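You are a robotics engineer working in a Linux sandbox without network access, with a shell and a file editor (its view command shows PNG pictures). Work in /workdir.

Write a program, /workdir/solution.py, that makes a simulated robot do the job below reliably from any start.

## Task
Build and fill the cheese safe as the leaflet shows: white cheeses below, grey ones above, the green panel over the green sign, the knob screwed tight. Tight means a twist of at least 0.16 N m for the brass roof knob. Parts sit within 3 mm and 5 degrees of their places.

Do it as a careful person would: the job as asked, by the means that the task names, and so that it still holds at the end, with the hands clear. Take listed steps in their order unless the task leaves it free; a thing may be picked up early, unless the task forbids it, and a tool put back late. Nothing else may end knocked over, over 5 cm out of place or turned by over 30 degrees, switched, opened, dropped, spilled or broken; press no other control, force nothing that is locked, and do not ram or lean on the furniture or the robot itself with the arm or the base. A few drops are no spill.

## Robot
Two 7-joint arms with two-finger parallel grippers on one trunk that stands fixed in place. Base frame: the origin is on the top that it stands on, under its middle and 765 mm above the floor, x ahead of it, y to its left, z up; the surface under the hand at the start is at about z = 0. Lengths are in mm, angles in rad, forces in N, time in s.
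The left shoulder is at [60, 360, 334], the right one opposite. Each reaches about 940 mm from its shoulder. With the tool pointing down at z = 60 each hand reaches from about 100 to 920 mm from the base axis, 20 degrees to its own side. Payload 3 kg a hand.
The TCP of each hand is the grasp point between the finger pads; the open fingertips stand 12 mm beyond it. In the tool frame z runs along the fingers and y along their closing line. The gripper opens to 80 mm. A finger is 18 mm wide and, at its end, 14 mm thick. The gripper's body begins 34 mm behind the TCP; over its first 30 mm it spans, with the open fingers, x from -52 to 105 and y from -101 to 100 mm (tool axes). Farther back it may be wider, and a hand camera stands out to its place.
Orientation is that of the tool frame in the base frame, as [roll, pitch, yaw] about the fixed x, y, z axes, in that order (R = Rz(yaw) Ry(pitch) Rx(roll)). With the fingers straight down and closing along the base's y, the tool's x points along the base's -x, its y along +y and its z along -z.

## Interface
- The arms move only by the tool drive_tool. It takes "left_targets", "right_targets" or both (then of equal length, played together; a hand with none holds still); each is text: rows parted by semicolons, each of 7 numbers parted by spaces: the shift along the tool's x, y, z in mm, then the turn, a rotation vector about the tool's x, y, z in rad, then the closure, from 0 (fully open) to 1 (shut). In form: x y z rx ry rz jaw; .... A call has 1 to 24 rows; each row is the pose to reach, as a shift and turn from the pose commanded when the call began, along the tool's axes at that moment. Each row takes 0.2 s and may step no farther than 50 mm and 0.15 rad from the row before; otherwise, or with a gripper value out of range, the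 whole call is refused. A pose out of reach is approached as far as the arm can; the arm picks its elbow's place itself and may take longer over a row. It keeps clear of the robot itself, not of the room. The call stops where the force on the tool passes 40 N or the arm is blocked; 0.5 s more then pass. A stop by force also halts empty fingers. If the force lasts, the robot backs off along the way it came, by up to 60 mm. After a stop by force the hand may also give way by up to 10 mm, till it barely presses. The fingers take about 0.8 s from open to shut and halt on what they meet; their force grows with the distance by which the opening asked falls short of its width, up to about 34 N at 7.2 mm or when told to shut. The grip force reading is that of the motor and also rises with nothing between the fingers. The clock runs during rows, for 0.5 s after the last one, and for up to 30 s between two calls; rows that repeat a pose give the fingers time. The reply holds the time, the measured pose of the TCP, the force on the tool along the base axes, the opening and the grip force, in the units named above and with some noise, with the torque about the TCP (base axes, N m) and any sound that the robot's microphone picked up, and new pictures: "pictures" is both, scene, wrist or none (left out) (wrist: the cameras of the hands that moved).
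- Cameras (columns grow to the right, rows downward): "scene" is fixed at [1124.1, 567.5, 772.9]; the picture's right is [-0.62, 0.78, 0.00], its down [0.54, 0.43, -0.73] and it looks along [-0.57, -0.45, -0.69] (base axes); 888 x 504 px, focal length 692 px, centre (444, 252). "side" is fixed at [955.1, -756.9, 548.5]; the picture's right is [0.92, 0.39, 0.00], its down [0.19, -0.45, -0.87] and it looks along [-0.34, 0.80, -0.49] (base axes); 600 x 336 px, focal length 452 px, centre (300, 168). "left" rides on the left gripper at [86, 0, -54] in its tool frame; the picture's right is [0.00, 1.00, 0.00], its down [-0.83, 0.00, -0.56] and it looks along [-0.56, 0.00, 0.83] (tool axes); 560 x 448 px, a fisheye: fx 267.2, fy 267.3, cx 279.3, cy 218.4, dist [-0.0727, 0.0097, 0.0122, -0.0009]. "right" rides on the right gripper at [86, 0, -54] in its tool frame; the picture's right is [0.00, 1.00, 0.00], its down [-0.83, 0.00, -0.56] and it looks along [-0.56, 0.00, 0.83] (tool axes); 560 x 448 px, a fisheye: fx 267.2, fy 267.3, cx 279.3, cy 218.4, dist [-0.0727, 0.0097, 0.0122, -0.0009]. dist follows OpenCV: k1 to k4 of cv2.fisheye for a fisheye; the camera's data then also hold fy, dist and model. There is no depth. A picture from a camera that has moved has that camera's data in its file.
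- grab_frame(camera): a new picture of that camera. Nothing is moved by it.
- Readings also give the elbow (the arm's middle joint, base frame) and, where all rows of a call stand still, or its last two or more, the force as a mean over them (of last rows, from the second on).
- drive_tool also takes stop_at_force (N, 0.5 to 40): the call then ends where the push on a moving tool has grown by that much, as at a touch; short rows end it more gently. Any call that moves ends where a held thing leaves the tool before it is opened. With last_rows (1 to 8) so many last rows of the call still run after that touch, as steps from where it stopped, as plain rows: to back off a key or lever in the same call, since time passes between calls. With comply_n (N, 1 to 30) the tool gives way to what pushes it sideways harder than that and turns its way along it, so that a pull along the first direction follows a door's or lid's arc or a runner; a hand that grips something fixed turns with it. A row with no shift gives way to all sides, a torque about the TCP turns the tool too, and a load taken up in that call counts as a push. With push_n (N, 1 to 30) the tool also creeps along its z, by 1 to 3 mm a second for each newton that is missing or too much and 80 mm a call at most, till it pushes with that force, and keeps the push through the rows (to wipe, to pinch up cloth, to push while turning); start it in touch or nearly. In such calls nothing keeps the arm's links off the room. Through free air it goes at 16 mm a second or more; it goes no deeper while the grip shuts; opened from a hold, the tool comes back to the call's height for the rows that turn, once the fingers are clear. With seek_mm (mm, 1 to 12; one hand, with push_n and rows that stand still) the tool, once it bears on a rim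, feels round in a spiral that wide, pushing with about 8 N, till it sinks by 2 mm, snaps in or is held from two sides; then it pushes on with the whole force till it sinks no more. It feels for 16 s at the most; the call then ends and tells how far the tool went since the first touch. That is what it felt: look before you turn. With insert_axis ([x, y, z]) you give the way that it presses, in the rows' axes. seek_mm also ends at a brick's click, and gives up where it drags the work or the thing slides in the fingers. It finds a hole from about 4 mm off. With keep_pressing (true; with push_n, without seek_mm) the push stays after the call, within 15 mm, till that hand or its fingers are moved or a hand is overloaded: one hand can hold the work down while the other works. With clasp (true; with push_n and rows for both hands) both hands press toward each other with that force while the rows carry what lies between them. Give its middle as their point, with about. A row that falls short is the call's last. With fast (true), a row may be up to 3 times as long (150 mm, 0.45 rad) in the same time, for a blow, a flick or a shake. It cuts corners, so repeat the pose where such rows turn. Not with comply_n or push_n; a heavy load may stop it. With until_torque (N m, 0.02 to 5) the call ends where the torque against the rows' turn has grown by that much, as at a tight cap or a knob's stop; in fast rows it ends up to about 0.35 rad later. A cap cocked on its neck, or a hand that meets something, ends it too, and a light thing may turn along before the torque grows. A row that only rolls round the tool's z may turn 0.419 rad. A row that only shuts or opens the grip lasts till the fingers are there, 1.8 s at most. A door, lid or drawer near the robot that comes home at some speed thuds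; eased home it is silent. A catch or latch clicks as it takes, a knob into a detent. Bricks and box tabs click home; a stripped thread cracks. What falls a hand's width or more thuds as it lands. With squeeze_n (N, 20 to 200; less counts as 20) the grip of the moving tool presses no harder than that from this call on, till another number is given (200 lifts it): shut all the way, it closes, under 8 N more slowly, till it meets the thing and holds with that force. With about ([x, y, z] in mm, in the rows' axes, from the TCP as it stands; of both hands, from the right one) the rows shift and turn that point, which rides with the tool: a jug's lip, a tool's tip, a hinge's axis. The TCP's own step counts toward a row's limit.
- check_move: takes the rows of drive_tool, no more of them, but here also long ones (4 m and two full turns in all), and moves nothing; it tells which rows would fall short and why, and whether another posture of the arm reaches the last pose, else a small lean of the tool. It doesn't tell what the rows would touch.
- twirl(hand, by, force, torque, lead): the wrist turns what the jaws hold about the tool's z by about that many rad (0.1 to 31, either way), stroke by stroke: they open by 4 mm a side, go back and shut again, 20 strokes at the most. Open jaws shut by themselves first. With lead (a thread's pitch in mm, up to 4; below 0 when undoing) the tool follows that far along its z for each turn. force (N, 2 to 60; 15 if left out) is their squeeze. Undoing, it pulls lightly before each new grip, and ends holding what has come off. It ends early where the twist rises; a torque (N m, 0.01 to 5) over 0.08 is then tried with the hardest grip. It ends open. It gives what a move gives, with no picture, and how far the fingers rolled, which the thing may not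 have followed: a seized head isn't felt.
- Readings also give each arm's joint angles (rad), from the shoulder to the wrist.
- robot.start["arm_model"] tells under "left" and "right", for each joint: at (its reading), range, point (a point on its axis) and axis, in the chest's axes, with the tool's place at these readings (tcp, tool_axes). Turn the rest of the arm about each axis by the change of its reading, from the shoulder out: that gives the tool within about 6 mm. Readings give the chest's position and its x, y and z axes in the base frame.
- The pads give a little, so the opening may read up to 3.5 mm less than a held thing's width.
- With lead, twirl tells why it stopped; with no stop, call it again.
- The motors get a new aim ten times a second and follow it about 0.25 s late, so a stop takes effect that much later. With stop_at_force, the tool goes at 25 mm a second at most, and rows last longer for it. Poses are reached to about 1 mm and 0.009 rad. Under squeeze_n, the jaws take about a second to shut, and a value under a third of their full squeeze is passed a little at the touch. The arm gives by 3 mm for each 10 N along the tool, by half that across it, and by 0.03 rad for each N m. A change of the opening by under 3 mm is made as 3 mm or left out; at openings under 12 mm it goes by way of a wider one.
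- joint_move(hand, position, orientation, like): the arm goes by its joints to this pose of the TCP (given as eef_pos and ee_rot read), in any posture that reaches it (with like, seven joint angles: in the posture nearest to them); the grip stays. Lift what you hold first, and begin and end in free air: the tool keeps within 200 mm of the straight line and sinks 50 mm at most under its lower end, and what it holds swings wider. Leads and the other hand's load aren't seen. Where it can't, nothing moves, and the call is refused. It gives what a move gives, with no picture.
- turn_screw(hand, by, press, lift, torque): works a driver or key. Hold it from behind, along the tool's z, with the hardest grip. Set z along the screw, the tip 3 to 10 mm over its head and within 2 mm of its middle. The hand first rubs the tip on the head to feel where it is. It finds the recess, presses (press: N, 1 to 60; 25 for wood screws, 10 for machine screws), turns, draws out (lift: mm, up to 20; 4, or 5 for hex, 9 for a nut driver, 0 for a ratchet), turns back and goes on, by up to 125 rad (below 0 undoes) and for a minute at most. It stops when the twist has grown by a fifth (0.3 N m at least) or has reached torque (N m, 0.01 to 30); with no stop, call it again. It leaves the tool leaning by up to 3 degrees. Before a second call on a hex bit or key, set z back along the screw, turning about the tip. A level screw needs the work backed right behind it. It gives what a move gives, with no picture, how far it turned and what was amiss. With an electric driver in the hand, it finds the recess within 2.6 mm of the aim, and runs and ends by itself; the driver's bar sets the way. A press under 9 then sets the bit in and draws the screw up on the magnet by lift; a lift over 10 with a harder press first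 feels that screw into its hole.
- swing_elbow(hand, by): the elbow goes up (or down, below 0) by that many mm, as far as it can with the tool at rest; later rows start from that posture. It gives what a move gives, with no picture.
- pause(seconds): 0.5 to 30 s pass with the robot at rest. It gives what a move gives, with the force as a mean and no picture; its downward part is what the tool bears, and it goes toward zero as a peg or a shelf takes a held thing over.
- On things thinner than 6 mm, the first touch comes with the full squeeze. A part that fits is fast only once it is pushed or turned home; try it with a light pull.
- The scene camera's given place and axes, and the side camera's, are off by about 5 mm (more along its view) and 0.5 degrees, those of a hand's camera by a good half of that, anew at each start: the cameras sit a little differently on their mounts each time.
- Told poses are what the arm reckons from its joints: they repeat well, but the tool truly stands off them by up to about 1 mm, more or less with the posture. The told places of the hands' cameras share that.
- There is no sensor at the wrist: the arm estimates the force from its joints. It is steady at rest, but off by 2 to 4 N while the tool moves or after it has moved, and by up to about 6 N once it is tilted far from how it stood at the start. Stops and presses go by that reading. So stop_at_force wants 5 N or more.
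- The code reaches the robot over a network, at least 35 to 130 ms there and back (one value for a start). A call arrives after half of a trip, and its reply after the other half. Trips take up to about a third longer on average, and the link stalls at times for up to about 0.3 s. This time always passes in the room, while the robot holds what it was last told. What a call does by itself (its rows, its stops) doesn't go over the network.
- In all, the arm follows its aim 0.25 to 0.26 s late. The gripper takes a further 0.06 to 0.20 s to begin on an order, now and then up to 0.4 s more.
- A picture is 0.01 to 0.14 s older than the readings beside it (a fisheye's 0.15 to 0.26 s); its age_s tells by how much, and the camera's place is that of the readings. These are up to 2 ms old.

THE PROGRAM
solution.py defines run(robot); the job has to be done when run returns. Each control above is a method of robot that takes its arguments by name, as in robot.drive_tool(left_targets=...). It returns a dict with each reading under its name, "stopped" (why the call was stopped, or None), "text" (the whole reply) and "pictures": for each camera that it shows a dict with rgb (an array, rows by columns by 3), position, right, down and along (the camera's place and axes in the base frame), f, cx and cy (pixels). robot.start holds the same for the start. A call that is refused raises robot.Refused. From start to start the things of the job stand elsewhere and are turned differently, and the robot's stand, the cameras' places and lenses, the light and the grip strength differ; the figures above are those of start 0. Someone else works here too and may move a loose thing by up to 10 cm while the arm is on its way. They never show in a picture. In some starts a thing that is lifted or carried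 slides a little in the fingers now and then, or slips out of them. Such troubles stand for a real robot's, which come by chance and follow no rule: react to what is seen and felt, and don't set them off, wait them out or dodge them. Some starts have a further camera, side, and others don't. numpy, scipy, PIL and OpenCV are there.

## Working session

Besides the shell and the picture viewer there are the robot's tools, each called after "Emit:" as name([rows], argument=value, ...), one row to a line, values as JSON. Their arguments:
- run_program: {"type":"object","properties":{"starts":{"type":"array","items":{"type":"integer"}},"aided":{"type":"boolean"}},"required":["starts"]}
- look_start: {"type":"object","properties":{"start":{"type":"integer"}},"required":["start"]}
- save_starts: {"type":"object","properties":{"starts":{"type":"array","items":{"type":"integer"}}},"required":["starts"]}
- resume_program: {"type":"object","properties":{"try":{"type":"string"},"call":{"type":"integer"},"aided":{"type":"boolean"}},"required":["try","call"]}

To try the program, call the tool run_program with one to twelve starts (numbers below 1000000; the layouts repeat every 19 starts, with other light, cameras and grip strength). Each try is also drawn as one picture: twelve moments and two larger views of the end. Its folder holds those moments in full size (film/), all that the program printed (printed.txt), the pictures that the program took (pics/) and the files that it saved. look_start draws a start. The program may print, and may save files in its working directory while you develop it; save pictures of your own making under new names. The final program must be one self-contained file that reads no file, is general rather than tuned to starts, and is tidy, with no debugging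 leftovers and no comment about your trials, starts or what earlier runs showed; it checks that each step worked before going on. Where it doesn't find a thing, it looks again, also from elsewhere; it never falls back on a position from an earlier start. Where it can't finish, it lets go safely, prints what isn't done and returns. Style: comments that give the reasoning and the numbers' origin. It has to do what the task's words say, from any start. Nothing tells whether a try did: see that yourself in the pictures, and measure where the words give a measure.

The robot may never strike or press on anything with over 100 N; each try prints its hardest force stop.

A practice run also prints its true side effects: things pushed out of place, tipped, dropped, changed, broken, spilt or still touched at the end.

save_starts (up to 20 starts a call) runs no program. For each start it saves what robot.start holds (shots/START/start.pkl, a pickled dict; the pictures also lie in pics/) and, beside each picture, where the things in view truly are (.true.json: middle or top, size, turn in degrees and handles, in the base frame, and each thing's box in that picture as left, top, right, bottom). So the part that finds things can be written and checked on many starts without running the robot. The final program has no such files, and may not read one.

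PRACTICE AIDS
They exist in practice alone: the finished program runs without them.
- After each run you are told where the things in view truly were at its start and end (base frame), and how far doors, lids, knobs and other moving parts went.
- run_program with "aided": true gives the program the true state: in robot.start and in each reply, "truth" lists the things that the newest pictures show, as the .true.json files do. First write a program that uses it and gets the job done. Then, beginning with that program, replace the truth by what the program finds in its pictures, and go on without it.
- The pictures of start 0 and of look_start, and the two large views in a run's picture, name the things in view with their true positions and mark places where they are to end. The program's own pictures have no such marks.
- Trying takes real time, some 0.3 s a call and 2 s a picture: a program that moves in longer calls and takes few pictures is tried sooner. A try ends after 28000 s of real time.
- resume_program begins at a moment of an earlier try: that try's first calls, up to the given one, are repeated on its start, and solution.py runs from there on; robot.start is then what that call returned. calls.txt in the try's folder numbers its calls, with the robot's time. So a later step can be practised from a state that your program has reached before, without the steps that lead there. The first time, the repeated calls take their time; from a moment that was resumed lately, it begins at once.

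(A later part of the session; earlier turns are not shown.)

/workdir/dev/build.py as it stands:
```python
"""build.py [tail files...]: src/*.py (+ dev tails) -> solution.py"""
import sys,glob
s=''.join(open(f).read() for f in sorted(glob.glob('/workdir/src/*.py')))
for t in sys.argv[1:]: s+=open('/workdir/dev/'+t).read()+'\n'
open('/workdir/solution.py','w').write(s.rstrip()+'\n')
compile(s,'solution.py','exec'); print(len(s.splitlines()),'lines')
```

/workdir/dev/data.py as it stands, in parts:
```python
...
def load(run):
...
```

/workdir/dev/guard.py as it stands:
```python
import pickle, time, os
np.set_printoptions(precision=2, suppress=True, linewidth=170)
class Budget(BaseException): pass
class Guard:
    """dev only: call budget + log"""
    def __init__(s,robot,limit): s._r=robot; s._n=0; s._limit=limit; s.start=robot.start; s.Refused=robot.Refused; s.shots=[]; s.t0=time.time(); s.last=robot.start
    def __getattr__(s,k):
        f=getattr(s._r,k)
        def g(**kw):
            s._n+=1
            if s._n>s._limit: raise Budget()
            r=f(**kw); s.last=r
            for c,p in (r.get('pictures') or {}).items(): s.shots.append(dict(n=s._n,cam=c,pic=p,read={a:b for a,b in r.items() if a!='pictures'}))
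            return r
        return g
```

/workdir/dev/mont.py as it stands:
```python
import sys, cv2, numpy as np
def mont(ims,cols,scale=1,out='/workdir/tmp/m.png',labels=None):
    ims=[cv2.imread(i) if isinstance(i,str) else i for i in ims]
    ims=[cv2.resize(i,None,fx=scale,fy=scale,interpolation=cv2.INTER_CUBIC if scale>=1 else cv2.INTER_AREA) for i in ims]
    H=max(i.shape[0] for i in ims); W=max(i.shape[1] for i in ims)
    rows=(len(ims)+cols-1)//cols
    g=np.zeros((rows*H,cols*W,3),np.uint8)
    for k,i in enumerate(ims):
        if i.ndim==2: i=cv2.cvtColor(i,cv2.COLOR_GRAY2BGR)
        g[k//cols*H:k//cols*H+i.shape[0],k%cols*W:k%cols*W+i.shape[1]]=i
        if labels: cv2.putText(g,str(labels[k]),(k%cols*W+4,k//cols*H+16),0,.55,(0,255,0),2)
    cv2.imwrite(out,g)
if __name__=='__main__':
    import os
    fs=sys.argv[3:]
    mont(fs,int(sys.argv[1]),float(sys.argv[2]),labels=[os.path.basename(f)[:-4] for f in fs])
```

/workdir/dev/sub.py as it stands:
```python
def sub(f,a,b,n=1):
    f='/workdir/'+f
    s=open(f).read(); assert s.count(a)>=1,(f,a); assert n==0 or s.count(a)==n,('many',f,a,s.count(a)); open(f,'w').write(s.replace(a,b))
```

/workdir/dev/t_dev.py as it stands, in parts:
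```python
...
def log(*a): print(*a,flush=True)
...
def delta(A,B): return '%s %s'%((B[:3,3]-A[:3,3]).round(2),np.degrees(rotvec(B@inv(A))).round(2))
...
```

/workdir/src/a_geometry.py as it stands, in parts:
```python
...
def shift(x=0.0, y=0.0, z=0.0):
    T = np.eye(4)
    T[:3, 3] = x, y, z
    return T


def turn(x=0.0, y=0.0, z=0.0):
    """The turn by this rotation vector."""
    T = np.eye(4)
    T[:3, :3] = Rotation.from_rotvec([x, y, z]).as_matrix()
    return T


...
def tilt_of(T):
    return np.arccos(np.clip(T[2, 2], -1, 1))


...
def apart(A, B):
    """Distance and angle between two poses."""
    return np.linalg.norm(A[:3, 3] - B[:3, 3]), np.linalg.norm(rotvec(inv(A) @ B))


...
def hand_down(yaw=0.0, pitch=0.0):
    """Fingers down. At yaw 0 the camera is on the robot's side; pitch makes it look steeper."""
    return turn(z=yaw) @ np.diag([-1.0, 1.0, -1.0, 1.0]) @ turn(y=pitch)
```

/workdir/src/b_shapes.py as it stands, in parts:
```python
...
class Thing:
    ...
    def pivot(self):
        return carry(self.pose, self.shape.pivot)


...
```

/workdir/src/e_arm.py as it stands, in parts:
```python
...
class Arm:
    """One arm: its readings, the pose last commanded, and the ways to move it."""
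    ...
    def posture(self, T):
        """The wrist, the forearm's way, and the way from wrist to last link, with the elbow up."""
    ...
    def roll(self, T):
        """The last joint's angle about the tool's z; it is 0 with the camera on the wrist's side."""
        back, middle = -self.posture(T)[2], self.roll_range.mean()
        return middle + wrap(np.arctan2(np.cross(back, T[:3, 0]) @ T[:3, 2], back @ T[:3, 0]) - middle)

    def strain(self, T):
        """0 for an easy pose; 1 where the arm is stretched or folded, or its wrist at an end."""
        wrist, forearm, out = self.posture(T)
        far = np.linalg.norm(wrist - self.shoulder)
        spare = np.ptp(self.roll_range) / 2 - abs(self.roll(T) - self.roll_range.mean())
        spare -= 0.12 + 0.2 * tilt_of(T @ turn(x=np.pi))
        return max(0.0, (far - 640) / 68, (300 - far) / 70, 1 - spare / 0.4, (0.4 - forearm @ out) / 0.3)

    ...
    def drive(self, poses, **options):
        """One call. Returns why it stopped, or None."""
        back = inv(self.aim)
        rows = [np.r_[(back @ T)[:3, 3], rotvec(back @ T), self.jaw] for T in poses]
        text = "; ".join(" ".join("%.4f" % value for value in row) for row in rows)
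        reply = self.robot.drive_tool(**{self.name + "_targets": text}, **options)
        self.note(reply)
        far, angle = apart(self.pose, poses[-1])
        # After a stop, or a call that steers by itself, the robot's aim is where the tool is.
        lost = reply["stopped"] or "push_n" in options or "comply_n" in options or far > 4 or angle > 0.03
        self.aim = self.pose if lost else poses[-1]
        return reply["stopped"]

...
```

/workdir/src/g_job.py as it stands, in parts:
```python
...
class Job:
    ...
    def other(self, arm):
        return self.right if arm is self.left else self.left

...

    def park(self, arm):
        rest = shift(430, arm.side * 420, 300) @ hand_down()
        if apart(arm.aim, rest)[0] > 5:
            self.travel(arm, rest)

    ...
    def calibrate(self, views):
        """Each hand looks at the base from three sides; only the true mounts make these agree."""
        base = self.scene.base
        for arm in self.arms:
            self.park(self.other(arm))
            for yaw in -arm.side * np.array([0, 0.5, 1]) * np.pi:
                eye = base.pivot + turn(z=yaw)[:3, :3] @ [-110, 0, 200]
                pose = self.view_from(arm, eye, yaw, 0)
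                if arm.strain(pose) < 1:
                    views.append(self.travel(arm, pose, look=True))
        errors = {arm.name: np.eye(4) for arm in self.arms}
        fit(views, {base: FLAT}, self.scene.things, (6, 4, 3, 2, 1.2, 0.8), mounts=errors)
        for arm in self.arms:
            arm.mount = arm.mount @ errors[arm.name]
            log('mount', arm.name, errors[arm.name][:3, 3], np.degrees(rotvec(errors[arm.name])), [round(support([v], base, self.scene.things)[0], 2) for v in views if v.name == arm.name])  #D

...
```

```bash
cd /workdir && cat > tmp/t.py <<'E'
exec(open('/workdir/dev/off.py').read())
D=pickle.load(open('/workdir/runs/015_start21/reach.pkl','rb'))
class R: start=D['start']
arm=Arm(R,'left'); import re
rows=[]
for o in D['out']:
    T=o['T']; w,f,out=arm.posture(T); far=np.linalg.norm(w-arm.shoulder)
    spare=np.ptp(arm.roll_range)/2-abs(arm.roll(T)-arm.roll_range.mean())
    ok=o['text'].startswith('every'); m=re.search(r'row ([\d, ]+) \(row \d+: (.*?);',o['text'])
    last=(not ok) and m and str(o['n']) in m.group(1).replace(' ','').split(',')
    rows.append((o['kind'],far,f@out,spare,np.degrees(tilt_of(T@turn(x=np.pi))),ok,last,m.group(2) if m else o['text'][:40],T[:3,3],arm.strain(T)))
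for kind,key in ((0,1),(1,1),(2,3)):
    print('kind',kind)
    R_=sorted([r for r in rows if r[0]==kind],key=lambda r:r[key])
    print(' OK:',' '.join(('%.0f'%r[1] if key==1 else '%.2f'%r[3]) for r in R_ if r[5]))
    for r in R_:
        if not r[5] and (kind or r[1]<725): print('   far %.0f f.o %.2f spare %.2f tilt %.0f last=%s %s %s s%.1f'%(r[1],r[2],r[3],r[4],r[6],r[7],r[8].round(),r[9]))
print(sorted(np.round([r[2] for r in rows if r[5] and r[0]==1],2))[:40])
E
python tmp/t.py
```

```text
kind 0
 OK: 646 649 655 659 668 668 671 675 677 678 680 682 683 684 685 687 690 690 690 692 692 698 698 700 705 705 705 707 709 709 710 712 713 714 716 717 720
   far 663 f.o 0.75 spare 0.02 tilt 0 last=True the arm would meet the robot's body [ 482. -251.   25.] s1.3
   far 666 f.o 0.75 spare 0.18 tilt 0 last=True joint 7 at its end (1 is at the shoulder) [724.  20.  25.] s0.8
   far 672 f.o 0.68 spare 1.25 tilt 15 last=True joint 7 at its end (1 is at the shoulder) [ 670. -156.  100.] s0.5
   far 674 f.o 0.92 spare 0.57 tilt 15 last=True joint 2, 7 at its end (1 is at the shoulder) [610. -74.  25.] s0.5
   far 682 f.o 0.99 spare 0.64 tilt 30 last=True joint 2, 7 at its end (1 is at the shoulder) [545. -74.  25.] s0.6
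   far 687 f.o 0.98 spare -0.01 tilt 15 last=True joint 7 at its end (1 is at the shoulder) [786. 371. 160.] s1.4
   far 688 f.o 0.81 spare 1.01 tilt 0 last=True the arm would meet the robot's body [ 241. -386.   25.] s0.7
   far 688 f.o 0.91 spare 0.70 tilt 0 last=True joint 7 at its end (1 is at the shoulder) [713. -57. 160.] s0.7
   far 694 f.o 0.51 spare 2.01 tilt 45 last=True joint 7 at its end (1 is at the shoulder) [ 522. -347.   25.] s0.8
   far 717 f.o 0.67 spare 0.82 tilt 30 last=True joint 7 at its end (1 is at the shoulder) [ 501. -418.  160.] s1.1
   far 722 f.o 1.00 spare 1.47 tilt 15 last=False the arm is stretched [ 495. -269.  100.] s1.2
   far 723 f.o 0.98 spare 0.56 tilt 30 last=True the arm is stretched [ 500. -333.  160.] s1.2
kind 1
 OK: 175 177 181 183 185 185 190 192 195 197 199 205 206 207 209 211 213 214 215 216 218 220 222 223 224 227 235 237 238 239 239 240 240 241 244 244 245 245 245 245 246 249 251 252 254 256 257 258 260 261 261 263 263 265 266 267 267 268 269 270 279 280 282 283 287 288 289 290 294 296 299 303 303 304 304 307 323 325 347 348 348 349 353 357 357 357 364 365 366 367 367 368 371 375 378 393 398 402 406 414 421 424 439 445 448 450 475 479 480 480 481 492 501 503 517 518 525 564 566 582 583 586 608
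   far 120 f.o 0.71 spare 0.66 tilt 0 last=True joint 2, 4 at its end (1 is at the shoulder) [240. 265. 160.] s2.6
   far 123 f.o 0.40 spare 1.50 tilt 15 last=True joint 2, 4 at its end (1 is at the shoulder) [255. 348. 100.] s2.5
   far 124 f.o 0.27 spare 1.80 tilt 0 last=True joint 2, 4 at its end (1 is at the shoulder) [268. 380. 100.] s2.5
   far 131 f.o 0.26 spare 1.23 tilt 0 last=True joint 2, 4 at its end (1 is at the shoulder) [241. 478. 100.] s2.4
   far 132 f.o 0.66 spare 1.84 tilt 0 last=True the arm would meet the robot's body [264. 290. 160.] s2.4
   far 137 f.o -0.37 spare 2.11 tilt 0 last=True joint 2, 4 at its end (1 is at the shoulder) [227. 426.  25.] s2.6
   far 141 f.o 0.76 spare 1.10 tilt 15 last=True the arm would meet the robot's body [250. 290. 160.] s2.3
   far 148 f.o 0.61 spare 1.20 tilt 0 last=True joint 2, 4 at its end (1 is at the shoulder) [292. 362. 160.] s2.2
   far 148 f.o 0.24 spare 0.73 tilt 0 last=True joint 4, 7 at its end (1 is at the shoulder) [289. 406. 100.] s2.2
   far 149 f.o -0.32 spare 2.40 tilt 0 last=True the arm would meet the robot's body [250. 307.  25.] s2.4
   far 149 f.o -0.32 spare 2.10 tilt 0 last=True joint 2, 4 at its end (1 is at the shoulder) [255. 388.  25.] s2.4
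   far 153 f.o 0.57 spare 0.11 tilt 30 last=True the arm would meet the robot's body [289. 476. 160.] s2.1
   far 157 f.o 0.59 spare 1.13 tilt 0 last=True joint 2, 4 at its end (1 is at the shoulder) [285. 271. 160.] s2.0
   far 160 f.o 0.58 spare 1.05 tilt 0 last=True joint 2, 7 at its end (1 is at the shoulder) [227. 181. 160.] s2.0
   far 162 f.o -0.27 spare 0.33 tilt 0 last=True joint 2, 4 at its end (1 is at the shoulder) [250. 460.  25.] s2.2
   far 164 f.o 0.39 spare 1.37 tilt 30 last=True joint 2, 4 at its end (1 is at the shoulder) [259. 487. 100.] s1.9
   far 165 f.o 0.24 spare -0.23 tilt 0 last=True the arm would meet the robot's body [303. 422. 100.] s1.9
   far 167 f.o 0.73 spare 2.43 tilt 45 last=True the arm would meet the robot's body [265. 309. 100.] s1.9
   far 171 f.o 0.65 spare 2.86 tilt 45 last=True joint 4 at its end (1 is at the shoulder) [329. 421. 160.] s1.8
   far 172 f.o 0.66 spare 1.57 tilt 15 last=True the arm would meet the robot's body [300. 338. 160.] s1.8
   far 173 f.o -0.23 spare 2.85 tilt 0 last=True joint 2, 4 at its end (1 is at the shoulder) [264. 258.  25.] s2.1
   far 173 f.o 0.24 spare 1.56 tilt 0 last=True the arm would meet the robot's body [312. 423. 100.] s1.8
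   far 175 f.o 0.15 spare 0.48 tilt 15 last=True the arm would meet the robot's body [332. 360. 100.] s1.8
   far 182 f.o -0.20 spare 2.85 tilt 0 last=True joint 2, 4 at its end (1 is at the shoulder) [223. 186.  25.] s2.0
   far 185 f.o -0.19 spare 1.31 tilt 0 last=True the arm would meet the robot's body [300. 397.  25.] s2.0
   far 186 f.o -0.19 spare 2.72 tilt 0 last=True the arm would meet the robot's body [293. 289.  25.] s2.0
   far 191 f.o -0.18 spare 2.12 tilt 0 last=True the arm would meet the robot's body [308. 334.  25.] s1.9
   far 191 f.o 0.20 spare 0.75 tilt 15 last=True joint 2, 4 at its end (1 is at the shoulder) [244. 346.  25.] s1.6
   far 196 f.o 0.78 spare 0.34 tilt 15 last=True the arm would meet the robot's body [282. 382. 160.] s1.5
   far 203 f.o 0.57 spare 1.74 tilt 45 last=True joint 4 at its end (1 is at the shoulder) [342. 428. 100.] s1.4
   far 208 f.o 0.90 spare 0.32 tilt 30 last=False the arm would meet the robot's body [239. 339. 160.] s1.3
   far 210 f.o -0.13 spare 0.10 tilt 15 last=False the arm would meet the robot's body [278. 101. 100.] s1.8
   far 212 f.o 0.22 spare 0.89 tilt 15 last=True joint 2, 4 at its end (1 is at the shoulder) [252. 479.  25.] s1.3
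   far 220 f.o 0.27 spare 1.61 tilt 45 last=True the arm would meet the robot's body [282. 137. 160.] s1.1
   far 226 f.o 0.50 spare -0.03 tilt 15 last=False the arm would meet the robot's body [270. 185. 100.] s1.5
   far 235 f.o 0.23 spare 1.59 tilt 15 last=True joint 2, 4 at its end (1 is at the shoulder) [298. 396.  25.] s0.9
   far 241 f.o 0.49 spare 1.87 tilt 30 last=True joint 2, 4 at its end (1 is at the shoulder) [309. 350.  25.] s0.8
   far 242 f.o 0.56 spare 0.58 tilt 15 last=True the arm would meet the robot's body [265. 180. 100.] s0.8
   far 256 f.o -0.02 spare 0.83 tilt 0 last=True joint 2, 7 at its end (1 is at the shoulder) [248.  97.  25.] s1.4
   far 261 f.o 0.49 spare 0.24 tilt 0 last=False the arm would meet the robot's body [324. 135. 160.] s0.7
   far 266 f.o 0.70 spare 2.19 tilt 45 last=True the arm would meet the robot's body [323. 301.  25.] s0.5
   far 282 f.o 0.16 spare 1.31 tilt 15 last=True the arm would meet the robot's body [346. 325.  25.] s0.8
   far 303 f.o 0.32 spare 0.23 tilt 0 last=False the arm would meet the robot's body [300.  52. 100.] s0.7
   far 304 f.o -0.03 spare 0.48 tilt 15 last=True joint 7 at its end (1 is at the shoulder) [251. -32. 100.] s1.4
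   far 310 f.o 0.33 spare -0.13 tilt 0 last=False the arm would meet the robot's body [432. 223. 100.] s1.6
   far 310 f.o 0.17 spare 1.08 tilt 30 last=False joint 7 at its end (1 is at the shoulder) [447. 313. 100.] s0.8
   far 334 f.o -0.22 spare 0.26 tilt 15 last=True the arm would meet the robot's body [313.  -5.  25.] s2.1
   far 335 f.o 0.08 spare 0.27 tilt 15 last=True the arm would meet the robot's body [356. 356.  25.] s1.1
   far 377 f.o 0.21 spare 0.03 tilt 0 last=False the arm would meet the robot's body [336.   3.  25.] s1.2
   far 388 f.o 0.23 spare 0.34 tilt 0 last=True joint 2, 7 at its end (1 is at the shoulder) [503. 227.  25.] s0.6
   far 398 f.o 0.25 spare 0.43 tilt 0 last=True joint 2, 7 at its end (1 is at the shoulder) [528. 288.  25.] s0.5
   far 409 f.o -0.05 spare 0.91 tilt 30 last=True joint 7 at its end (1 is at the shoulder) [598. 132. 160.] s1.5
   far 419 f.o 0.32 spare -0.11 tilt 15 last=False joint 7 at its end (1 is at the shoulder) [582. 182. 160.] s1.7
   far 425 f.o -0.14 spare -0.04 tilt 30 last=False joint 7 at its end (1 is at the shoulder) [561.  50. 100.] s1.8
   far 431 f.o -0.02 spare 0.61 tilt 15 last=True joint 7 at its end (1 is at the shoulder) [580. 190.  25.] s1.4
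   far 453 f.o 0.03 spare 0.32 tilt 15 last=False the arm would meet the robot's body [ 342. -135.   25.] s1.2
   far 473 f.o 0.23 spare 1.79 tilt 15 last=True the arm would meet the robot's body [ 298. -161.   25.] s0.6
   far 480 f.o 0.23 spare 1.59 tilt 30 last=True joint 7 at its end (1 is at the shoulder) [ 473. -128.  160.] s0.6
   far 490 f.o 0.03 spare 0.54 tilt 30 last=True the arm would meet the robot's body [ 285. -267.  160.] s1.2
   far 501 f.o -0.07 spare 0.61 tilt 30 last=True joint 7 at its end (1 is at the shoulder) [649.  42. 100.] s1.6
   far 504 f.o -0.23 spare 1.06 tilt 45 last=True joint 7 at its end (1 is at the shoulder) [ 289. -301.  160.] s2.1
   far 508 f.o 0.29 spare 0.32 tilt 15 last=True joint 7 at its end (1 is at the shoulder) [650. 103. 100.] s0.6
   far 535 f.o -0.10 spare -0.23 tilt 45 last=False joint 7 at its end (1 is at the shoulder) [682. -21. 160.] s2.3
   far 536 f.o 0.18 spare 1.83 tilt 30 last=True joint 7 at its end (1 is at the shoulder) [ 478. -158.   25.] s0.7
   far 541 f.o 0.02 spare 1.93 tilt 45 last=True the arm would meet the other arm [ 293. -300.  100.] s1.3
   far 568 f.o 0.16 spare -0.19 tilt 30 last=False joint 7 at its end (1 is at the shoulder) [752. 118. 100.] s2.0
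   far 620 f.o 0.39 spare 0.39 tilt 15 last=True the arm would meet the robot's body [ 371. -316.   25.] s0.4
kind 2
 OK: -0.27 -0.27 -0.27 -0.27 -0.26 -0.26 -0.25 -0.24 -0.23 -0.20 -0.19 -0.17 -0.17 -0.16 -0.16 -0.15 -0.15 -0.14 -0.14 -0.11 -0.11 -0.09 -0.07 -0.05 -0.04 -0.03 -0.01 -0.00 0.01 0.01 0.01 0.01 0.01 0.02 0.02 0.05 0.07 0.08 0.08 0.10 0.10 0.11 0.11 0.12 0.14 0.14 0.14 0.18 0.20 0.20 0.20 0.21 0.21 0.22 0.23 0.24 0.26 0.29 0.29 0.30 0.31 0.31 0.31 0.31 0.31 0.32 0.32 0.34 0.35 0.36 0.38 0.38 0.40
   far 460 f.o 0.61 spare -0.27 tilt 0 last=False the arm would meet the robot's body [ 225. -161.  160.] s2.0
   far 505 f.o 0.44 spare -0.20 tilt 15 last=False joint 7 at its end (1 is at the shoulder) [643. 106. 160.] s1.9
   far 589 f.o 0.69 spare -0.19 tilt 0 last=False joint 7 at its end (1 is at the shoulder) [692. 119. 100.] s1.8
   far 580 f.o 0.55 spare -0.17 tilt 15 last=False joint 7 at its end (1 is at the shoulder) [761. 242. 160.] s1.8
   far 330 f.o 0.80 spare -0.14 tilt 30 last=False the arm would meet the robot's body [318. 112. 160.] s1.9
   far 511 f.o 0.74 spare -0.11 tilt 30 last=True the arm would meet the other arm [ 223. -149.   25.] s1.8
   far 565 f.o 0.90 spare -0.10 tilt 30 last=False the arm would meet the robot's body [452. -67. 100.] s1.8
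   far 368 f.o 0.72 spare -0.10 tilt 15 last=False the arm would meet the robot's body [451. 226. 160.] s1.7
   far 574 f.o 0.74 spare -0.08 tilt 0 last=False joint 7 at its end (1 is at the shoulder) [ 532. -103.  160.] s1.5
   far 564 f.o 0.95 spare -0.07 tilt 30 last=False joint 2, 7 at its end (1 is at the shoulder) [624. 444. 160.] s1.7
   far 300 f.o 0.82 spare -0.05 tilt 30 last=False the arm would meet the robot's body [332. 199. 160.] s1.7
   far 539 f.o 0.94 spare -0.04 tilt 30 last=True the arm would meet the robot's body [ 315. -120.  160.] s1.7
   far 392 f.o 0.63 spare -0.03 tilt 15 last=False the arm would meet the robot's body [317.   6. 100.] s1.5
   far 496 f.o 0.85 spare -0.03 tilt 30 last=True the arm would meet the robot's body [ 235. -116.  100.] s1.6
   far 610 f.o 0.98 spare -0.03 tilt 30 last=False joint 2, 7 at its end (1 is at the shoulder) [605.  88. 160.] s1.6
   far 587 f.o 0.94 spare -0.01 tilt 30 last=False joint 2, 7 at its end (1 is at the shoulder) [647. 303. 100.] s1.6
   far 545 f.o 0.90 spare -0.01 tilt 30 last=False the arm would meet the robot's body [435. -42. 100.] s1.6
   far 589 f.o 0.60 spare 0.02 tilt 0 last=True the arm would meet the robot's body [ 418. -205.   25.] s1.2
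   far 443 f.o 0.60 spare 0.07 tilt 0 last=False the arm would meet the robot's body [ 270. -126.  160.] s1.1
   far 489 f.o 0.93 spare 0.10 tilt 30 last=False the arm would meet the robot's body [439.  66. 160.] s1.3
   far 620 f.o 0.97 spare 0.12 tilt 30 last=True the arm would meet the robot's body [516. -44. 100.] s1.3
   far 568 f.o 0.75 spare 0.13 tilt 15 last=False joint 2, 7 at its end (1 is at the shoulder) [538.  -2.  25.] s1.1
   far 511 f.o 0.67 spare 0.18 tilt 15 last=False joint 2, 7 at its end (1 is at the shoulder) [581. 216.  25.] s1.0
   far 628 f.o 0.84 spare 0.18 tilt 15 last=True joint 2, 7 at its end (1 is at the shoulder) [621.  17.  25.] s1.0
   far 461 f.o 0.62 spare 0.18 tilt 0 last=True the arm would meet the robot's body [490.  20. 160.] s0.8
   far 356 f.o 0.88 spare 0.19 tilt 30 last=False the arm would meet the robot's body [391. 277. 160.] s1.1
   far 324 f.o 0.74 spare 0.20 tilt 15 last=False the arm would meet the robot's body [343. 143. 160.] s0.9
   far 509 f.o 0.90 spare 0.21 tilt 30 last=True the arm would meet the robot's body [254. -94. 100.] s1.0
   far 541 f.o 0.62 spare 0.22 tilt 0 last=True joint 2, 7 at its end (1 is at the shoulder) [524. -64. 100.] s0.8
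   far 618 f.o 0.74 spare 0.23 tilt 0 last=True joint 7 at its end (1 is at the shoulder) [766. 378. 100.] s0.7
   far 548 f.o 0.97 spare 0.25 tilt 30 last=True the arm would meet the robot's body [ 282. -117.  160.] s0.9
   far 410 f.o 0.53 spare 0.27 tilt 15 last=False the arm would meet the robot's body [431. 132.  25.] s0.8
   far 570 f.o 0.56 spare 0.27 tilt 0 last=True joint 2, 7 at its end (1 is at the shoulder) [569. -42.  25.] s0.6
   far 496 f.o 0.55 spare 0.27 tilt 0 last=True joint 7 at its end (1 is at the shoulder) [642. 326. 100.] s0.6
   far 619 f.o 0.95 spare 0.31 tilt 30 last=True joint 2, 7 at its end (1 is at the shoulder) [642. 255.  25.] s0.8
   far 566 f.o 0.89 spare 0.32 tilt 15 last=True joint 2, 7 at its end (1 is at the shoulder) [504. -38. 160.] s0.6
   far 589 f.o 0.69 spare 0.33 tilt 0 last=True joint 7 at its end (1 is at the shoulder) [735. 402. 100.] s0.5
[np.float64(-0.28), np.float64(-0.15), np.float64(-0.14), np.float64(-0.14), np.float64(-0.13), np.float64(-0.12), np.float64(-0.1), np.float64(-0.09), np.float64(-0.06), np.float64(-0.06), np.float64(-0.06), np.float64(-0.05), np.float64(-0.05), np.float64(-0.05), np.float64(-0.04), np.float64(-0.02), np.float64(-0.02), np.float64(-0.01), np.float64(0.0), np.float64(0.0), np.float64(-0.0), np.float64(-0.0), np.float64(0.01), np.float64(0.02), np.float64(0.02), np.float64(0.03), np.float64(0.03), np.float64(0.04), np.float64(0.04), np.float64(0.04), np.float64(0.04), np.float64(0.05), np.float64(0.05), np.float64(0.06), np.float64(0.07), np.float64(0.07), np.float64(0.09), np.float64(0.09), np.float64(0.1), np.float64(0.11)]
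```

```bash
cd /workdir && cat > tmp/t.py <<'E'
exec(open('/workdir/dev/off.py').read())
D=pickle.load(open('/workdir/runs/015_start21/reach.pkl','rb'))
class R: start=D['start']
arm=Arm(R,'left'); import re
L=[]
for o in D['out']:
    T=o['T']; w,f,out=arm.posture(T); far=np.linalg.norm(w-arm.shoulder)
    if arm.strain(T)<1.0 and 260<far<705 and T[0,3]>330: L.append((arm.roll(T),o['text'].startswith('every'),far,f@out,np.degrees(tilt_of(T@turn(x=np.pi))),T[:3,3],o['n'],o['text']))
L.sort(key=lambda r:r[0])
print('OK rolls',' '.join('%.1f'%r[0] for r in L if r[1]))
for r in L:
    if not r[1]: print('roll %.2f far %.0f fo %.2f tilt %.0f'%(r[0],r[2],r[3],r[4]),r[5].round(),r[6],r[7][28:260])
E
python tmp/t.py
```

```text
OK rolls -1.9 -1.9 -1.9 -1.8 -1.8 -1.8 -1.8 -1.8 -1.8 -1.8 -1.8 -1.7 -1.7 -1.7 -1.7 -1.7 -1.7 -1.4 -1.4 -1.4 -1.4 -1.2 -1.2 -1.2 -1.1 -1.1 -1.0 -1.0 -0.7 -0.6 -0.4 -0.4 -0.4 -0.1 0.1 0.2 0.2 0.3 0.3 0.4 0.5 0.6 0.6 0.6 0.8 0.8 0.9 1.2 1.3 1.4 1.5 1.6 1.7 1.8 1.8 1.9 2.2 2.2 2.5 3.1 3.3 3.3 3.3 3.3 3.3 3.3 3.3 3.3 3.4 3.4 3.5
roll -1.00 far 310 fo 0.17 tilt 30 [447. 313. 100.] 10 row 7 (row 7: joint 7 at its end (1 is at the shoulder); short by 1.0 mm and 0.087 rad; another posture of the arm reaches the last pose)
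roll -0.77 far 282 fo 0.16 tilt 15 [346. 325.  25.] 10 row 7, 8, 9, 10 (row 7: the arm would meet the robot's body; short by 0.0 mm and 0.105 rad; another posture of the arm reaches the last pose)
roll 1.64 far 694 fo 0.51 tilt 45 [ 522. -347.   25.] 6 row 4, 5, 6 (row 4: joint 7 at its end (1 is at the shoulder); short by 35.0 mm and 0.995 rad; another posture of the arm reaches the last pose)
roll 1.81 far 536 fo 0.18 tilt 30 [ 478. -158.   25.] 6 row 4, 5, 6 (row 4: joint 7 at its end (1 is at the shoulder); short by 21.0 mm and 0.785 rad; another posture of the arm reaches the last pose)
roll 2.06 far 480 fo 0.23 tilt 30 [ 473. -128.  160.] 6 row 4, 5, 6 (row 4: joint 7 at its end (1 is at the shoulder); short by 17.0 mm and 0.681 rad; another posture of the arm reaches the last pose)
roll 2.40 far 672 fo 0.68 tilt 15 [ 670. -156.  100.] 6 row 4, 5, 6 (row 4: joint 7 at its end (1 is at the shoulder); short by 32.0 mm and 1.1 rad; another posture of the arm reaches the last pose)
roll 2.95 far 688 fo 0.91 tilt 0 [713. -57. 160.] 8 row 6, 7, 8 (row 6: joint 7 at its end (1 is at the shoulder); short by 13.0 mm and 0.82 rad; another posture of the arm reaches the last pose)
roll 3.00 far 682 fo 0.99 tilt 30 [545. -74.  25.] 8 row 6, 7, 8 (row 6: joint 2, 7 at its end (1 is at the shoulder); short by 10.0 mm and 0.681 rad; another posture of the arm reaches the last pose)
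roll 3.08 far 674 fo 0.92 tilt 15 [610. -74.  25.] 8 row 5, 6, 7, 8 (row 5: joint 2, 7 at its end (1 is at the shoulder); short by 15.0 mm and 0.925 rad; another posture of the arm reaches the last pose)
roll 3.21 far 398 fo 0.25 tilt 0 [528. 288.  25.] 8 row 6, 7, 8 (row 6: joint 2, 7 at its end (1 is at the shoulder); short by 2.0 mm and 0.105 rad; another posture of the arm reaches the last pose)
roll 3.25 far 620 fo 0.39 tilt 15 [ 371. -316.   25.] 8 row 5, 6, 7, 8 (row 5: the arm would meet the robot's body; short by 18.0 mm and 0.803 rad; another posture of the arm reaches the last pose)
roll 3.31 far 388 fo 0.23 tilt 0 [503. 227.  25.] 8 row 7, 8 (row 7: joint 2, 7 at its end (1 is at the shoulder); short by 46.0 mm and 0.017 rad; another posture of the arm reaches the last pose)
roll 3.32 far 589 fo 0.69 tilt 0 [735. 402. 100.] 8 row 6, 7, 8 (row 6: joint 7 at its end (1 is at the shoulder); short by 2.0 mm and 0.262 rad; another posture of the arm reaches the last pose)
roll 3.32 far 508 fo 0.29 tilt 15 [650. 103. 100.] 8 row 6, 7, 8 (row 6: joint 7 at its end (1 is at the shoulder); short by 2.0 mm and 0.192 rad; another posture of the arm reaches the last pose)
roll 3.33 far 566 fo 0.89 tilt 15 [504. -38. 160.] 8 row 5, 6, 7, 8 (row 5: joint 2, 7 at its end (1 is at the shoulder); short by 8.0 mm and 0.524 rad; another posture of the arm reaches the last pose)
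roll 3.34 far 619 fo 0.95 tilt 30 [642. 255.  25.] 8 row 6, 7, 8 (row 6: joint 2, 7 at its end (1 is at the shoulder); short by 2.0 mm and 0.07 rad; another posture of the arm reaches the last pose)
roll 3.37 far 496 fo 0.55 tilt 0 [642. 326. 100.] 8 row 6, 7, 8 (row 6: joint 7 at its end (1 is at the shoulder); short by 0.0 mm and 0.07 rad; another posture of the arm reaches the last pose)
roll 3.38 far 570 fo 0.56 tilt 0 [569. -42.  25.] 8 row 5, 6, 7, 8 (row 5: joint 2, 7 at its end (1 is at the shoulder); short by 9.0 mm and 0.593 rad; another posture of the arm reaches the last pose)
roll 3.38 far 410 fo 0.53 tilt 15 [431. 132.  25.] 8 row 5, 6 (row 5: the arm would meet the robot's body; short by 4.0 mm and 0.506 rad; another posture of the arm reaches the last pose)
roll 3.42 far 618 fo 0.74 tilt 0 [766. 378. 100.] 8 row 6, 7, 8 (row 6: joint 7 at its end (1 is at the shoulder); short by 2.0 mm and 0.209 rad; another posture of the arm reaches the last pose)
roll 3.43 far 541 fo 0.62 tilt 0 [524. -64. 100.] 8 row 5, 6, 7, 8 (row 5: joint 2, 7 at its end (1 is at the shoulder); short by 8.0 mm and 0.524 rad; another posture of the arm reaches the last pose)
roll 3.45 far 324 fo 0.74 tilt 15 [343. 143. 160.] 8 row 5, 6 (row 5: the arm would meet the robot's body; short by 4.0 mm and 0.419 rad; another posture of the arm reaches the last pose)
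roll 3.46 far 461 fo 0.62 tilt 0 [490.  20. 160.] 8 row 5, 6, 7, 8 (row 5: the arm would meet the robot's body; short by 6.0 mm and 0.524 rad; another posture of the arm reaches the last pose)
roll 3.46 far 666 fo 0.75 tilt 0 [724.  20.  25.] 8 row 5, 6, 7, 8 (row 5: joint 7 at its end (1 is at the shoulder); short by 10.0 mm and 0.646 rad; another posture of the arm reaches the last pose)
roll 3.47 far 628 fo 0.84 tilt 15 [621.  17.  25.] 8 row 5, 6, 7, 8 (row 5: joint 2, 7 at its end (1 is at the shoulder); short by 8.0 mm and 0.471 rad; another posture of the arm reaches the last pose)
roll 3.47 far 511 fo 0.67 tilt 15 [581. 216.  25.] 8 row 5, 6 (row 5: joint 2, 7 at its end (1 is at the shoulder); short by 4.0 mm and 0.314 rad; another posture of the arm reaches the last pose)
```

```bash
cd /workdir && python dev/mont.py 3 0.7 $(for n in 1 3 4 6 9 12 13 15 17; do echo shots/$n/pics/000_scene.png; done)
```

```text
(no output)
```

View /workdir/tmp/m.png

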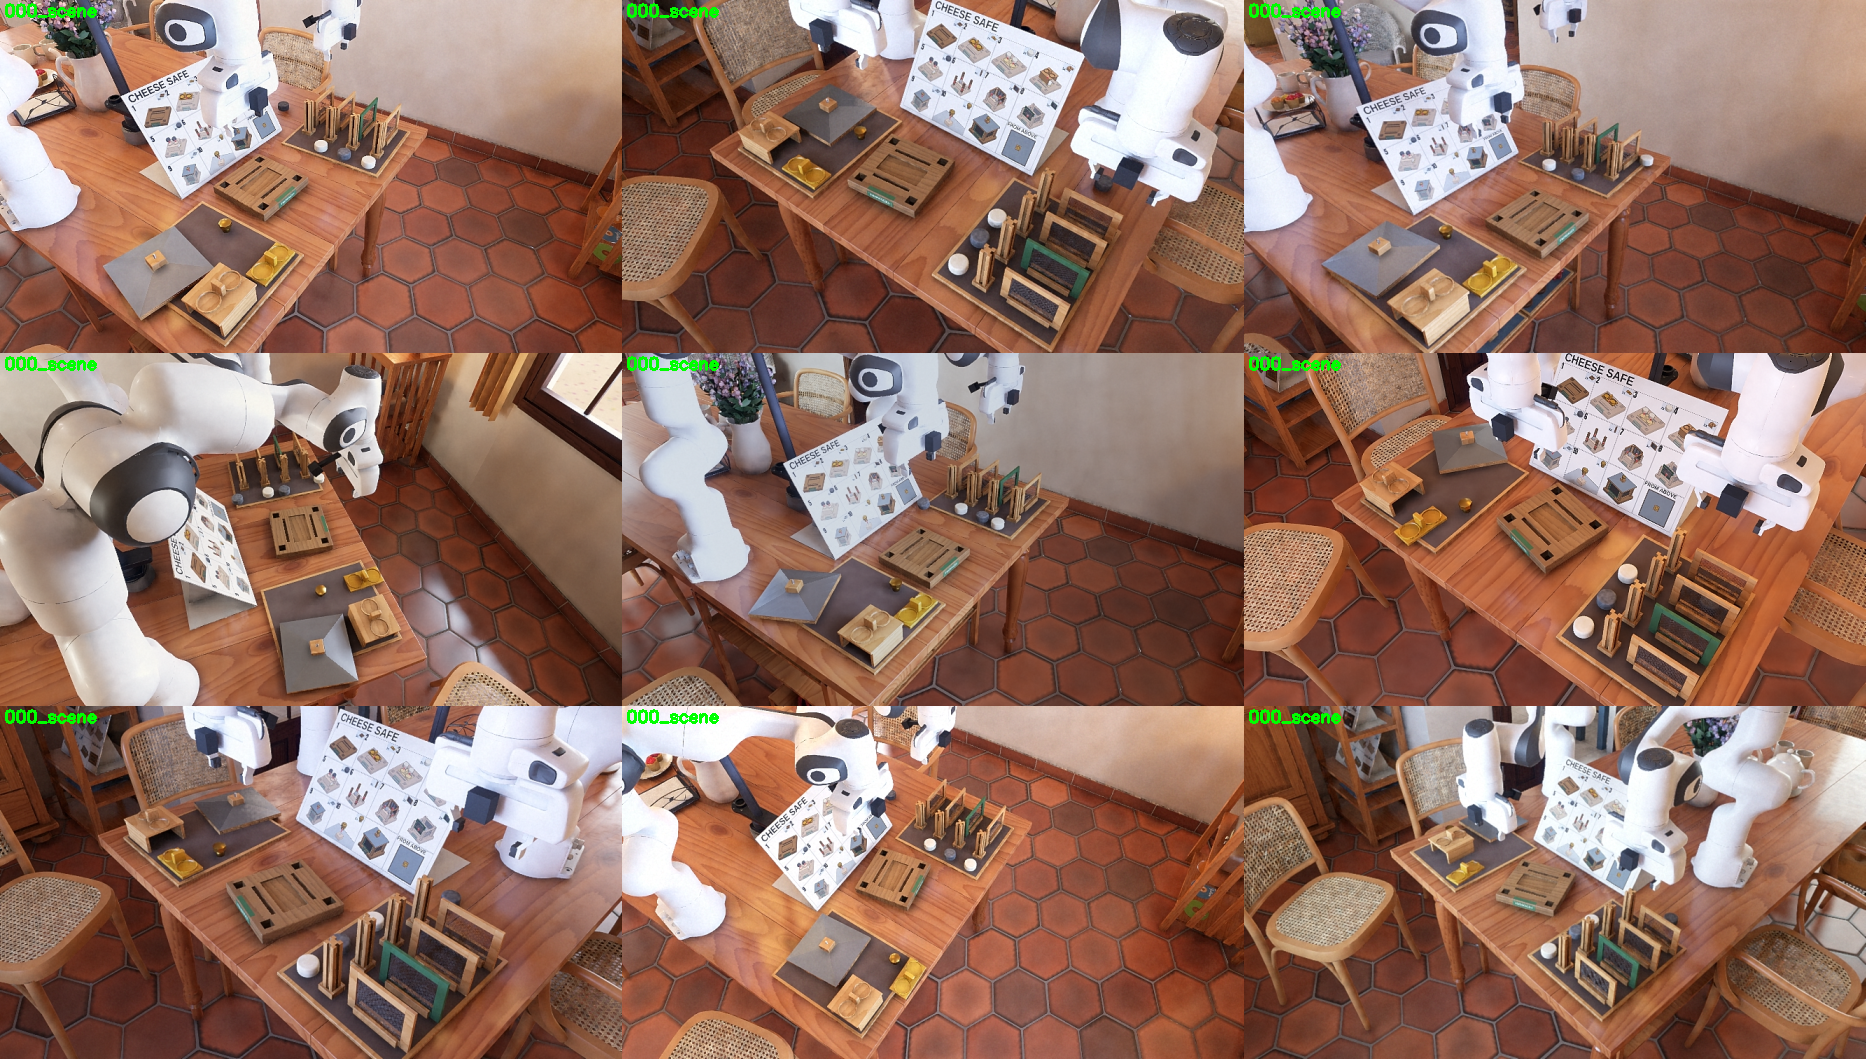

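```bash
cd /workdir && python - <<'E'
exec(open('dev/sub.py').read())
sub('src/g_job.py','''    def park(self, arm):
        rest = shift(430, arm.side * 420, 300) @ hand_down()
''','''    def park(self, arm, wide=False):
        """Over its own side of the table, or wide of it where the other hand works there."""
        rest = (shift(300, arm.side * 680, 330) if wide else shift(430, arm.side * 420, 300)) @ hand_down()
''')
sub('src/g_job.py','''        self.park(self.other(arm))
        arm.jaw = 1''','''        self.park(self.other(arm), wide=arm.side * part.pivot[1] < -120)
        arm.jaw = 1''')
E
echo '{"steps":99,"resume":["014_start21",101]}' > tmp/cfg.json; python dev/build.py guard.py t_dev.py
```

```text
1456 lines
```

Emit:
resume_program(try="014_start21", call=101)

```text
start 21: the program ran to its end; ended at 247 s after 5 calls; force stops 0; side effects: none; picture: runs/016_start21/film.png
truly, at the start (base frame, mm): cheese safe base middle [517.0, 66.0, 14.0], turned 95.0 degrees; goat cheese dish middle [674.0, -198.0, 26.0], turned 89.0 degrees; cheese safe shelf middle [653.0, -337.0, 48.0], turned 89.0 degrees; white goat cheese middle [684.0, 245.0, 19.0], turned 89.0 degrees; white goat cheese middle [524.0, 248.0, 19.0], turned 89.0 degrees; ash goat cheese middle [604.0, 246.0, 19.0], turned 89.0 degrees; ash goat cheese middle [354.0, 313.0, 11.0], turned -162.0 degrees; grooved corner post middle [685.0, 304.0, 66.0], turned 89.0 degrees; grooved corner post middle [605.0, 306.0, 66.0], turned 89.0 degrees; grooved corner post middle [525.0, 308.0, 66.0], turned 89.0 degrees; grooved corner post middle [445.0, 310.0, 66.0], turned 89.0 degrees; plain gauze panel middle [447.0, 413.0, 55.0], turned 89.0 degrees; plain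 gauze panel middle [527.0, 412.0, 55.0], turned 89.0 degrees; plain gauze panel middle [687.0, 408.0, 55.0], turned 89.0 degrees; green gauze panel middle [607.0, 410.0, 55.0], turned 89.0 degrees; cheese safe roof middle [436.0, -278.0, 36.0], turned 84.0 degrees
truly, at the end (base frame, mm): cheese safe base middle [517.0, 66.0, 14.0], turned 95.0 degrees; goat cheese dish middle [518.0, 67.0, 41.0], turned 96.0 degrees; cheese safe shelf middle [517.0, 67.0, 63.0], turned 95.0 degrees; white goat cheese middle [521.0, 37.0, 42.0], turned 64.0 degrees; white goat cheese middle [514.0, 96.0, 42.0], turned -82.0 degrees; ash goat cheese middle [521.0, 37.0, 85.0], turned 77.0 degrees; ash goat cheese middle [354.0, 313.0, 11.0], turned -162.0 degrees; grooved corner post middle [685.0, 304.0, 66.0], turned 89.0 degrees; grooved corner post middle [605.0, 306.0, 66.0], turned 89.0 degrees; grooved corner post middle [525.0, 308.0, 66.0], turned 89.0 degrees; grooved corner post middle [445.0, 310.0, 66.0], turned 89.0 degrees; plain gauze panel middle [447.0, 413.0, 55.0], turned 89.0 degrees; plain gauze panel middle [527.0, 412.0, 55.0], turned 89.0 degrees; plain gauze panel middle [687.0, 408.0, 55.0], turned 89.0 degrees; green gauze panel middle [607.0, 410.0, 55.0], turned 89.0 degrees; cheese safe roof middle [436.0, -278.0, 36.0], turned 84.0 degrees
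=== step 5 grey cheese call 101 t 231 real 0
plan grey cheese ('right', '[354.  313.3   0. ] yaw -0.7 tilt 0.0', 'hand', '[354.  313.3  19.5] yaw 14.3 tilt 0.0', 'roll 0.91', 'open', 56) cost 7.6
  look1 0.78 [ 0.26 -0.64 -0.  ] [ 0. -0.  0.]
  look2 0.79 [ 0.13  0.11 -0.  ] [-0. -0. -0.] [354.4 312.8  -0. ] yaw -0.7 tilt 0.0
TROUBLE Trouble('the fingers met something beside the grey cheese') call 106
real 13
.
```

```bash
cd /workdir && ls runs/016_start21/film; tail -6 runs/016_start21/calls.txt; python dev/mont.py 2 1.0 runs/016_start21/film/11*.png runs/016_start21/film/08*.png $(ls runs/016_start21/pics/*right.png | tail -2)
```

```text
00_112s.png
01_121s.png
02_128s.png
03_146s.png
04_155s.png
05_166s.png
06_177s.png
07_186s.png
08_197s.png
09_220s.png
10_237s.png
11_247s.png
101 230.8 s drive_tool
102 236.8 s drive_tool
103 242.6 s drive_tool
104 243.4 s drive_tool
105 245.3 s drive_tool
106 247.1 s drive_tool
```

View /workdir/tmp/m.png

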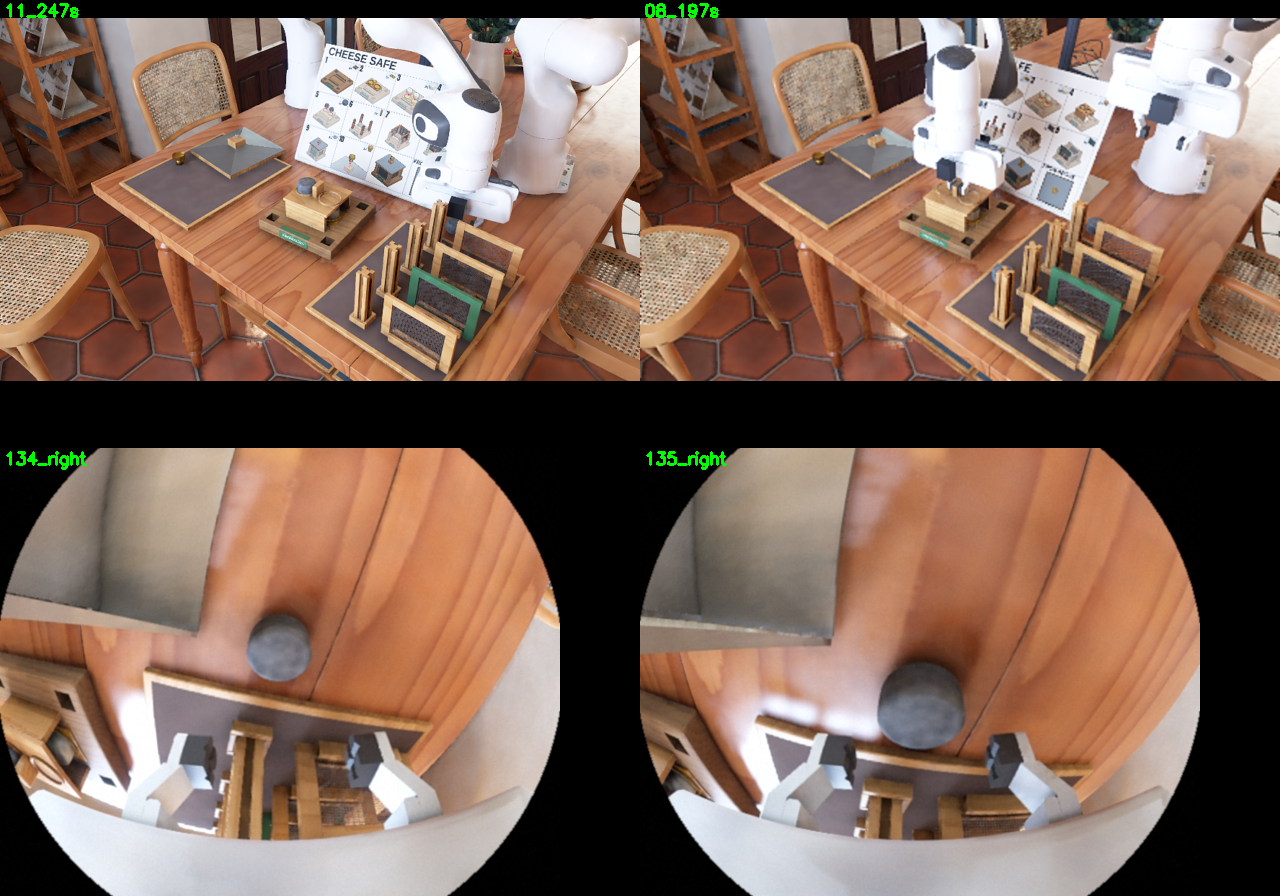

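```bash
cd /workdir && python - <<'E'
exec(open('dev/sub.py').read())
sub('src/e_arm.py','''        far, angle = apart(self.pose, poses[-1])
        # After a stop''','''        far, angle = apart(self.pose, poses[-1])
        if reply["stopped"]: log('      stop:', reply["stopped"][:150], 'short', delta(poses[-1], self.pose), 'F', self.force, 'T', reply[self.name + '_wrist_torque'], reply.get('sound', ''))  #D
        # After a stop''')
E
python dev/build.py guard.py t_dev.py
```

```text
1457 lines
```

Emit:
resume_program(try="014_start21", call=101)

```text
start 21: the program ran to its end; ended at 245 s after 4 calls; force stops 0; side effects: none; picture: runs/017_start21/film.png
truly, at the start (base frame, mm): cheese safe base middle [517.0, 66.0, 14.0], turned 95.0 degrees; goat cheese dish middle [674.0, -198.0, 26.0], turned 89.0 degrees; cheese safe shelf middle [653.0, -337.0, 48.0], turned 89.0 degrees; white goat cheese middle [684.0, 245.0, 19.0], turned 89.0 degrees; white goat cheese middle [524.0, 248.0, 19.0], turned 89.0 degrees; ash goat cheese middle [604.0, 246.0, 19.0], turned 89.0 degrees; ash goat cheese middle [354.0, 313.0, 11.0], turned -162.0 degrees; grooved corner post middle [685.0, 304.0, 66.0], turned 89.0 degrees; grooved corner post middle [605.0, 306.0, 66.0], turned 89.0 degrees; grooved corner post middle [525.0, 308.0, 66.0], turned 89.0 degrees; grooved corner post middle [445.0, 310.0, 66.0], turned 89.0 degrees; plain gauze panel middle [447.0, 413.0, 55.0], turned 89.0 degrees; plain gauze panel middle [527.0, 412.0, 55.0], turned 89.0 degrees; plain gauze panel middle [687.0, 408.0, 55.0], turned 89.0 degrees; green gauze panel middle [607.0, 410.0, 55.0], turned 89.0 degrees; cheese safe roof middle [436.0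, -278.0, 36.0], turned 84.0 degrees
truly, at the end (base frame, mm): cheese safe base middle [517.0, 66.0, 14.0], turned 95.0 degrees; goat cheese dish middle [518.0, 67.0, 41.0], turned 96.0 degrees; cheese safe shelf middle [517.0, 67.0, 63.0], turned 95.0 degrees; white goat cheese middle [521.0, 37.0, 42.0], turned 64.0 degrees; white goat cheese middle [514.0, 96.0, 42.0], turned -82.0 degrees; ash goat cheese middle [521.0, 37.0, 85.0], turned 77.0 degrees; ash goat cheese middle [354.0, 313.0, 11.0], turned -162.0 degrees; grooved corner post middle [685.0, 304.0, 66.0], turned 89.0 degrees; grooved corner post middle [605.0, 306.0, 66.0], turned 89.0 degrees; grooved corner post middle [525.0, 308.0, 66.0], turned 89.0 degrees; grooved corner post middle [445.0, 310.0, 66.0], turned 89.0 degrees; plain gauze panel middle [447.0, 413.0, 55.0], turned 89.0 degrees; plain gauze panel middle [527.0, 412.0, 55.0], turned 89.0 degrees; plain gauze panel middle [687.0, 408.0, 55.0], turned 89.0 degrees; green gauze panel middle [607.0, 410.0, 55.0], turned 89.0 degrees; cheese safe roof middle [436.0, -278.0, 36.0], turned 84.0 degrees
=== step 5 grey cheese call 101 t 231 real 0
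plan grey cheese ('right', '[354.  313.3   0. ] yaw -0.7 tilt 0.0', 'hand', '[354.  313.3  19.5] yaw 14.3 tilt 0.0', 'roll 0.91', 'open', 56) cost 7.6
  look1 0.78 [ 0.04 -0.51 -0.  ] [ 0. -0.  0.]
      stop: stopped in row 4 (right hand): the arm was blocked; the commanded pose is now the measured one short [ 0.76 -0.02 20.8 ] [-0.12  0.09 -0.29] F [ 0.9 -0.1 -0.4] T [0.01, 0.21, 0.02] 
TROUBLE Trouble('the right arm did not arrive (stopped in row 4 (right hand): the arm was blocked; the commanded pose is now the measured one)') call 105
real 12
.
```

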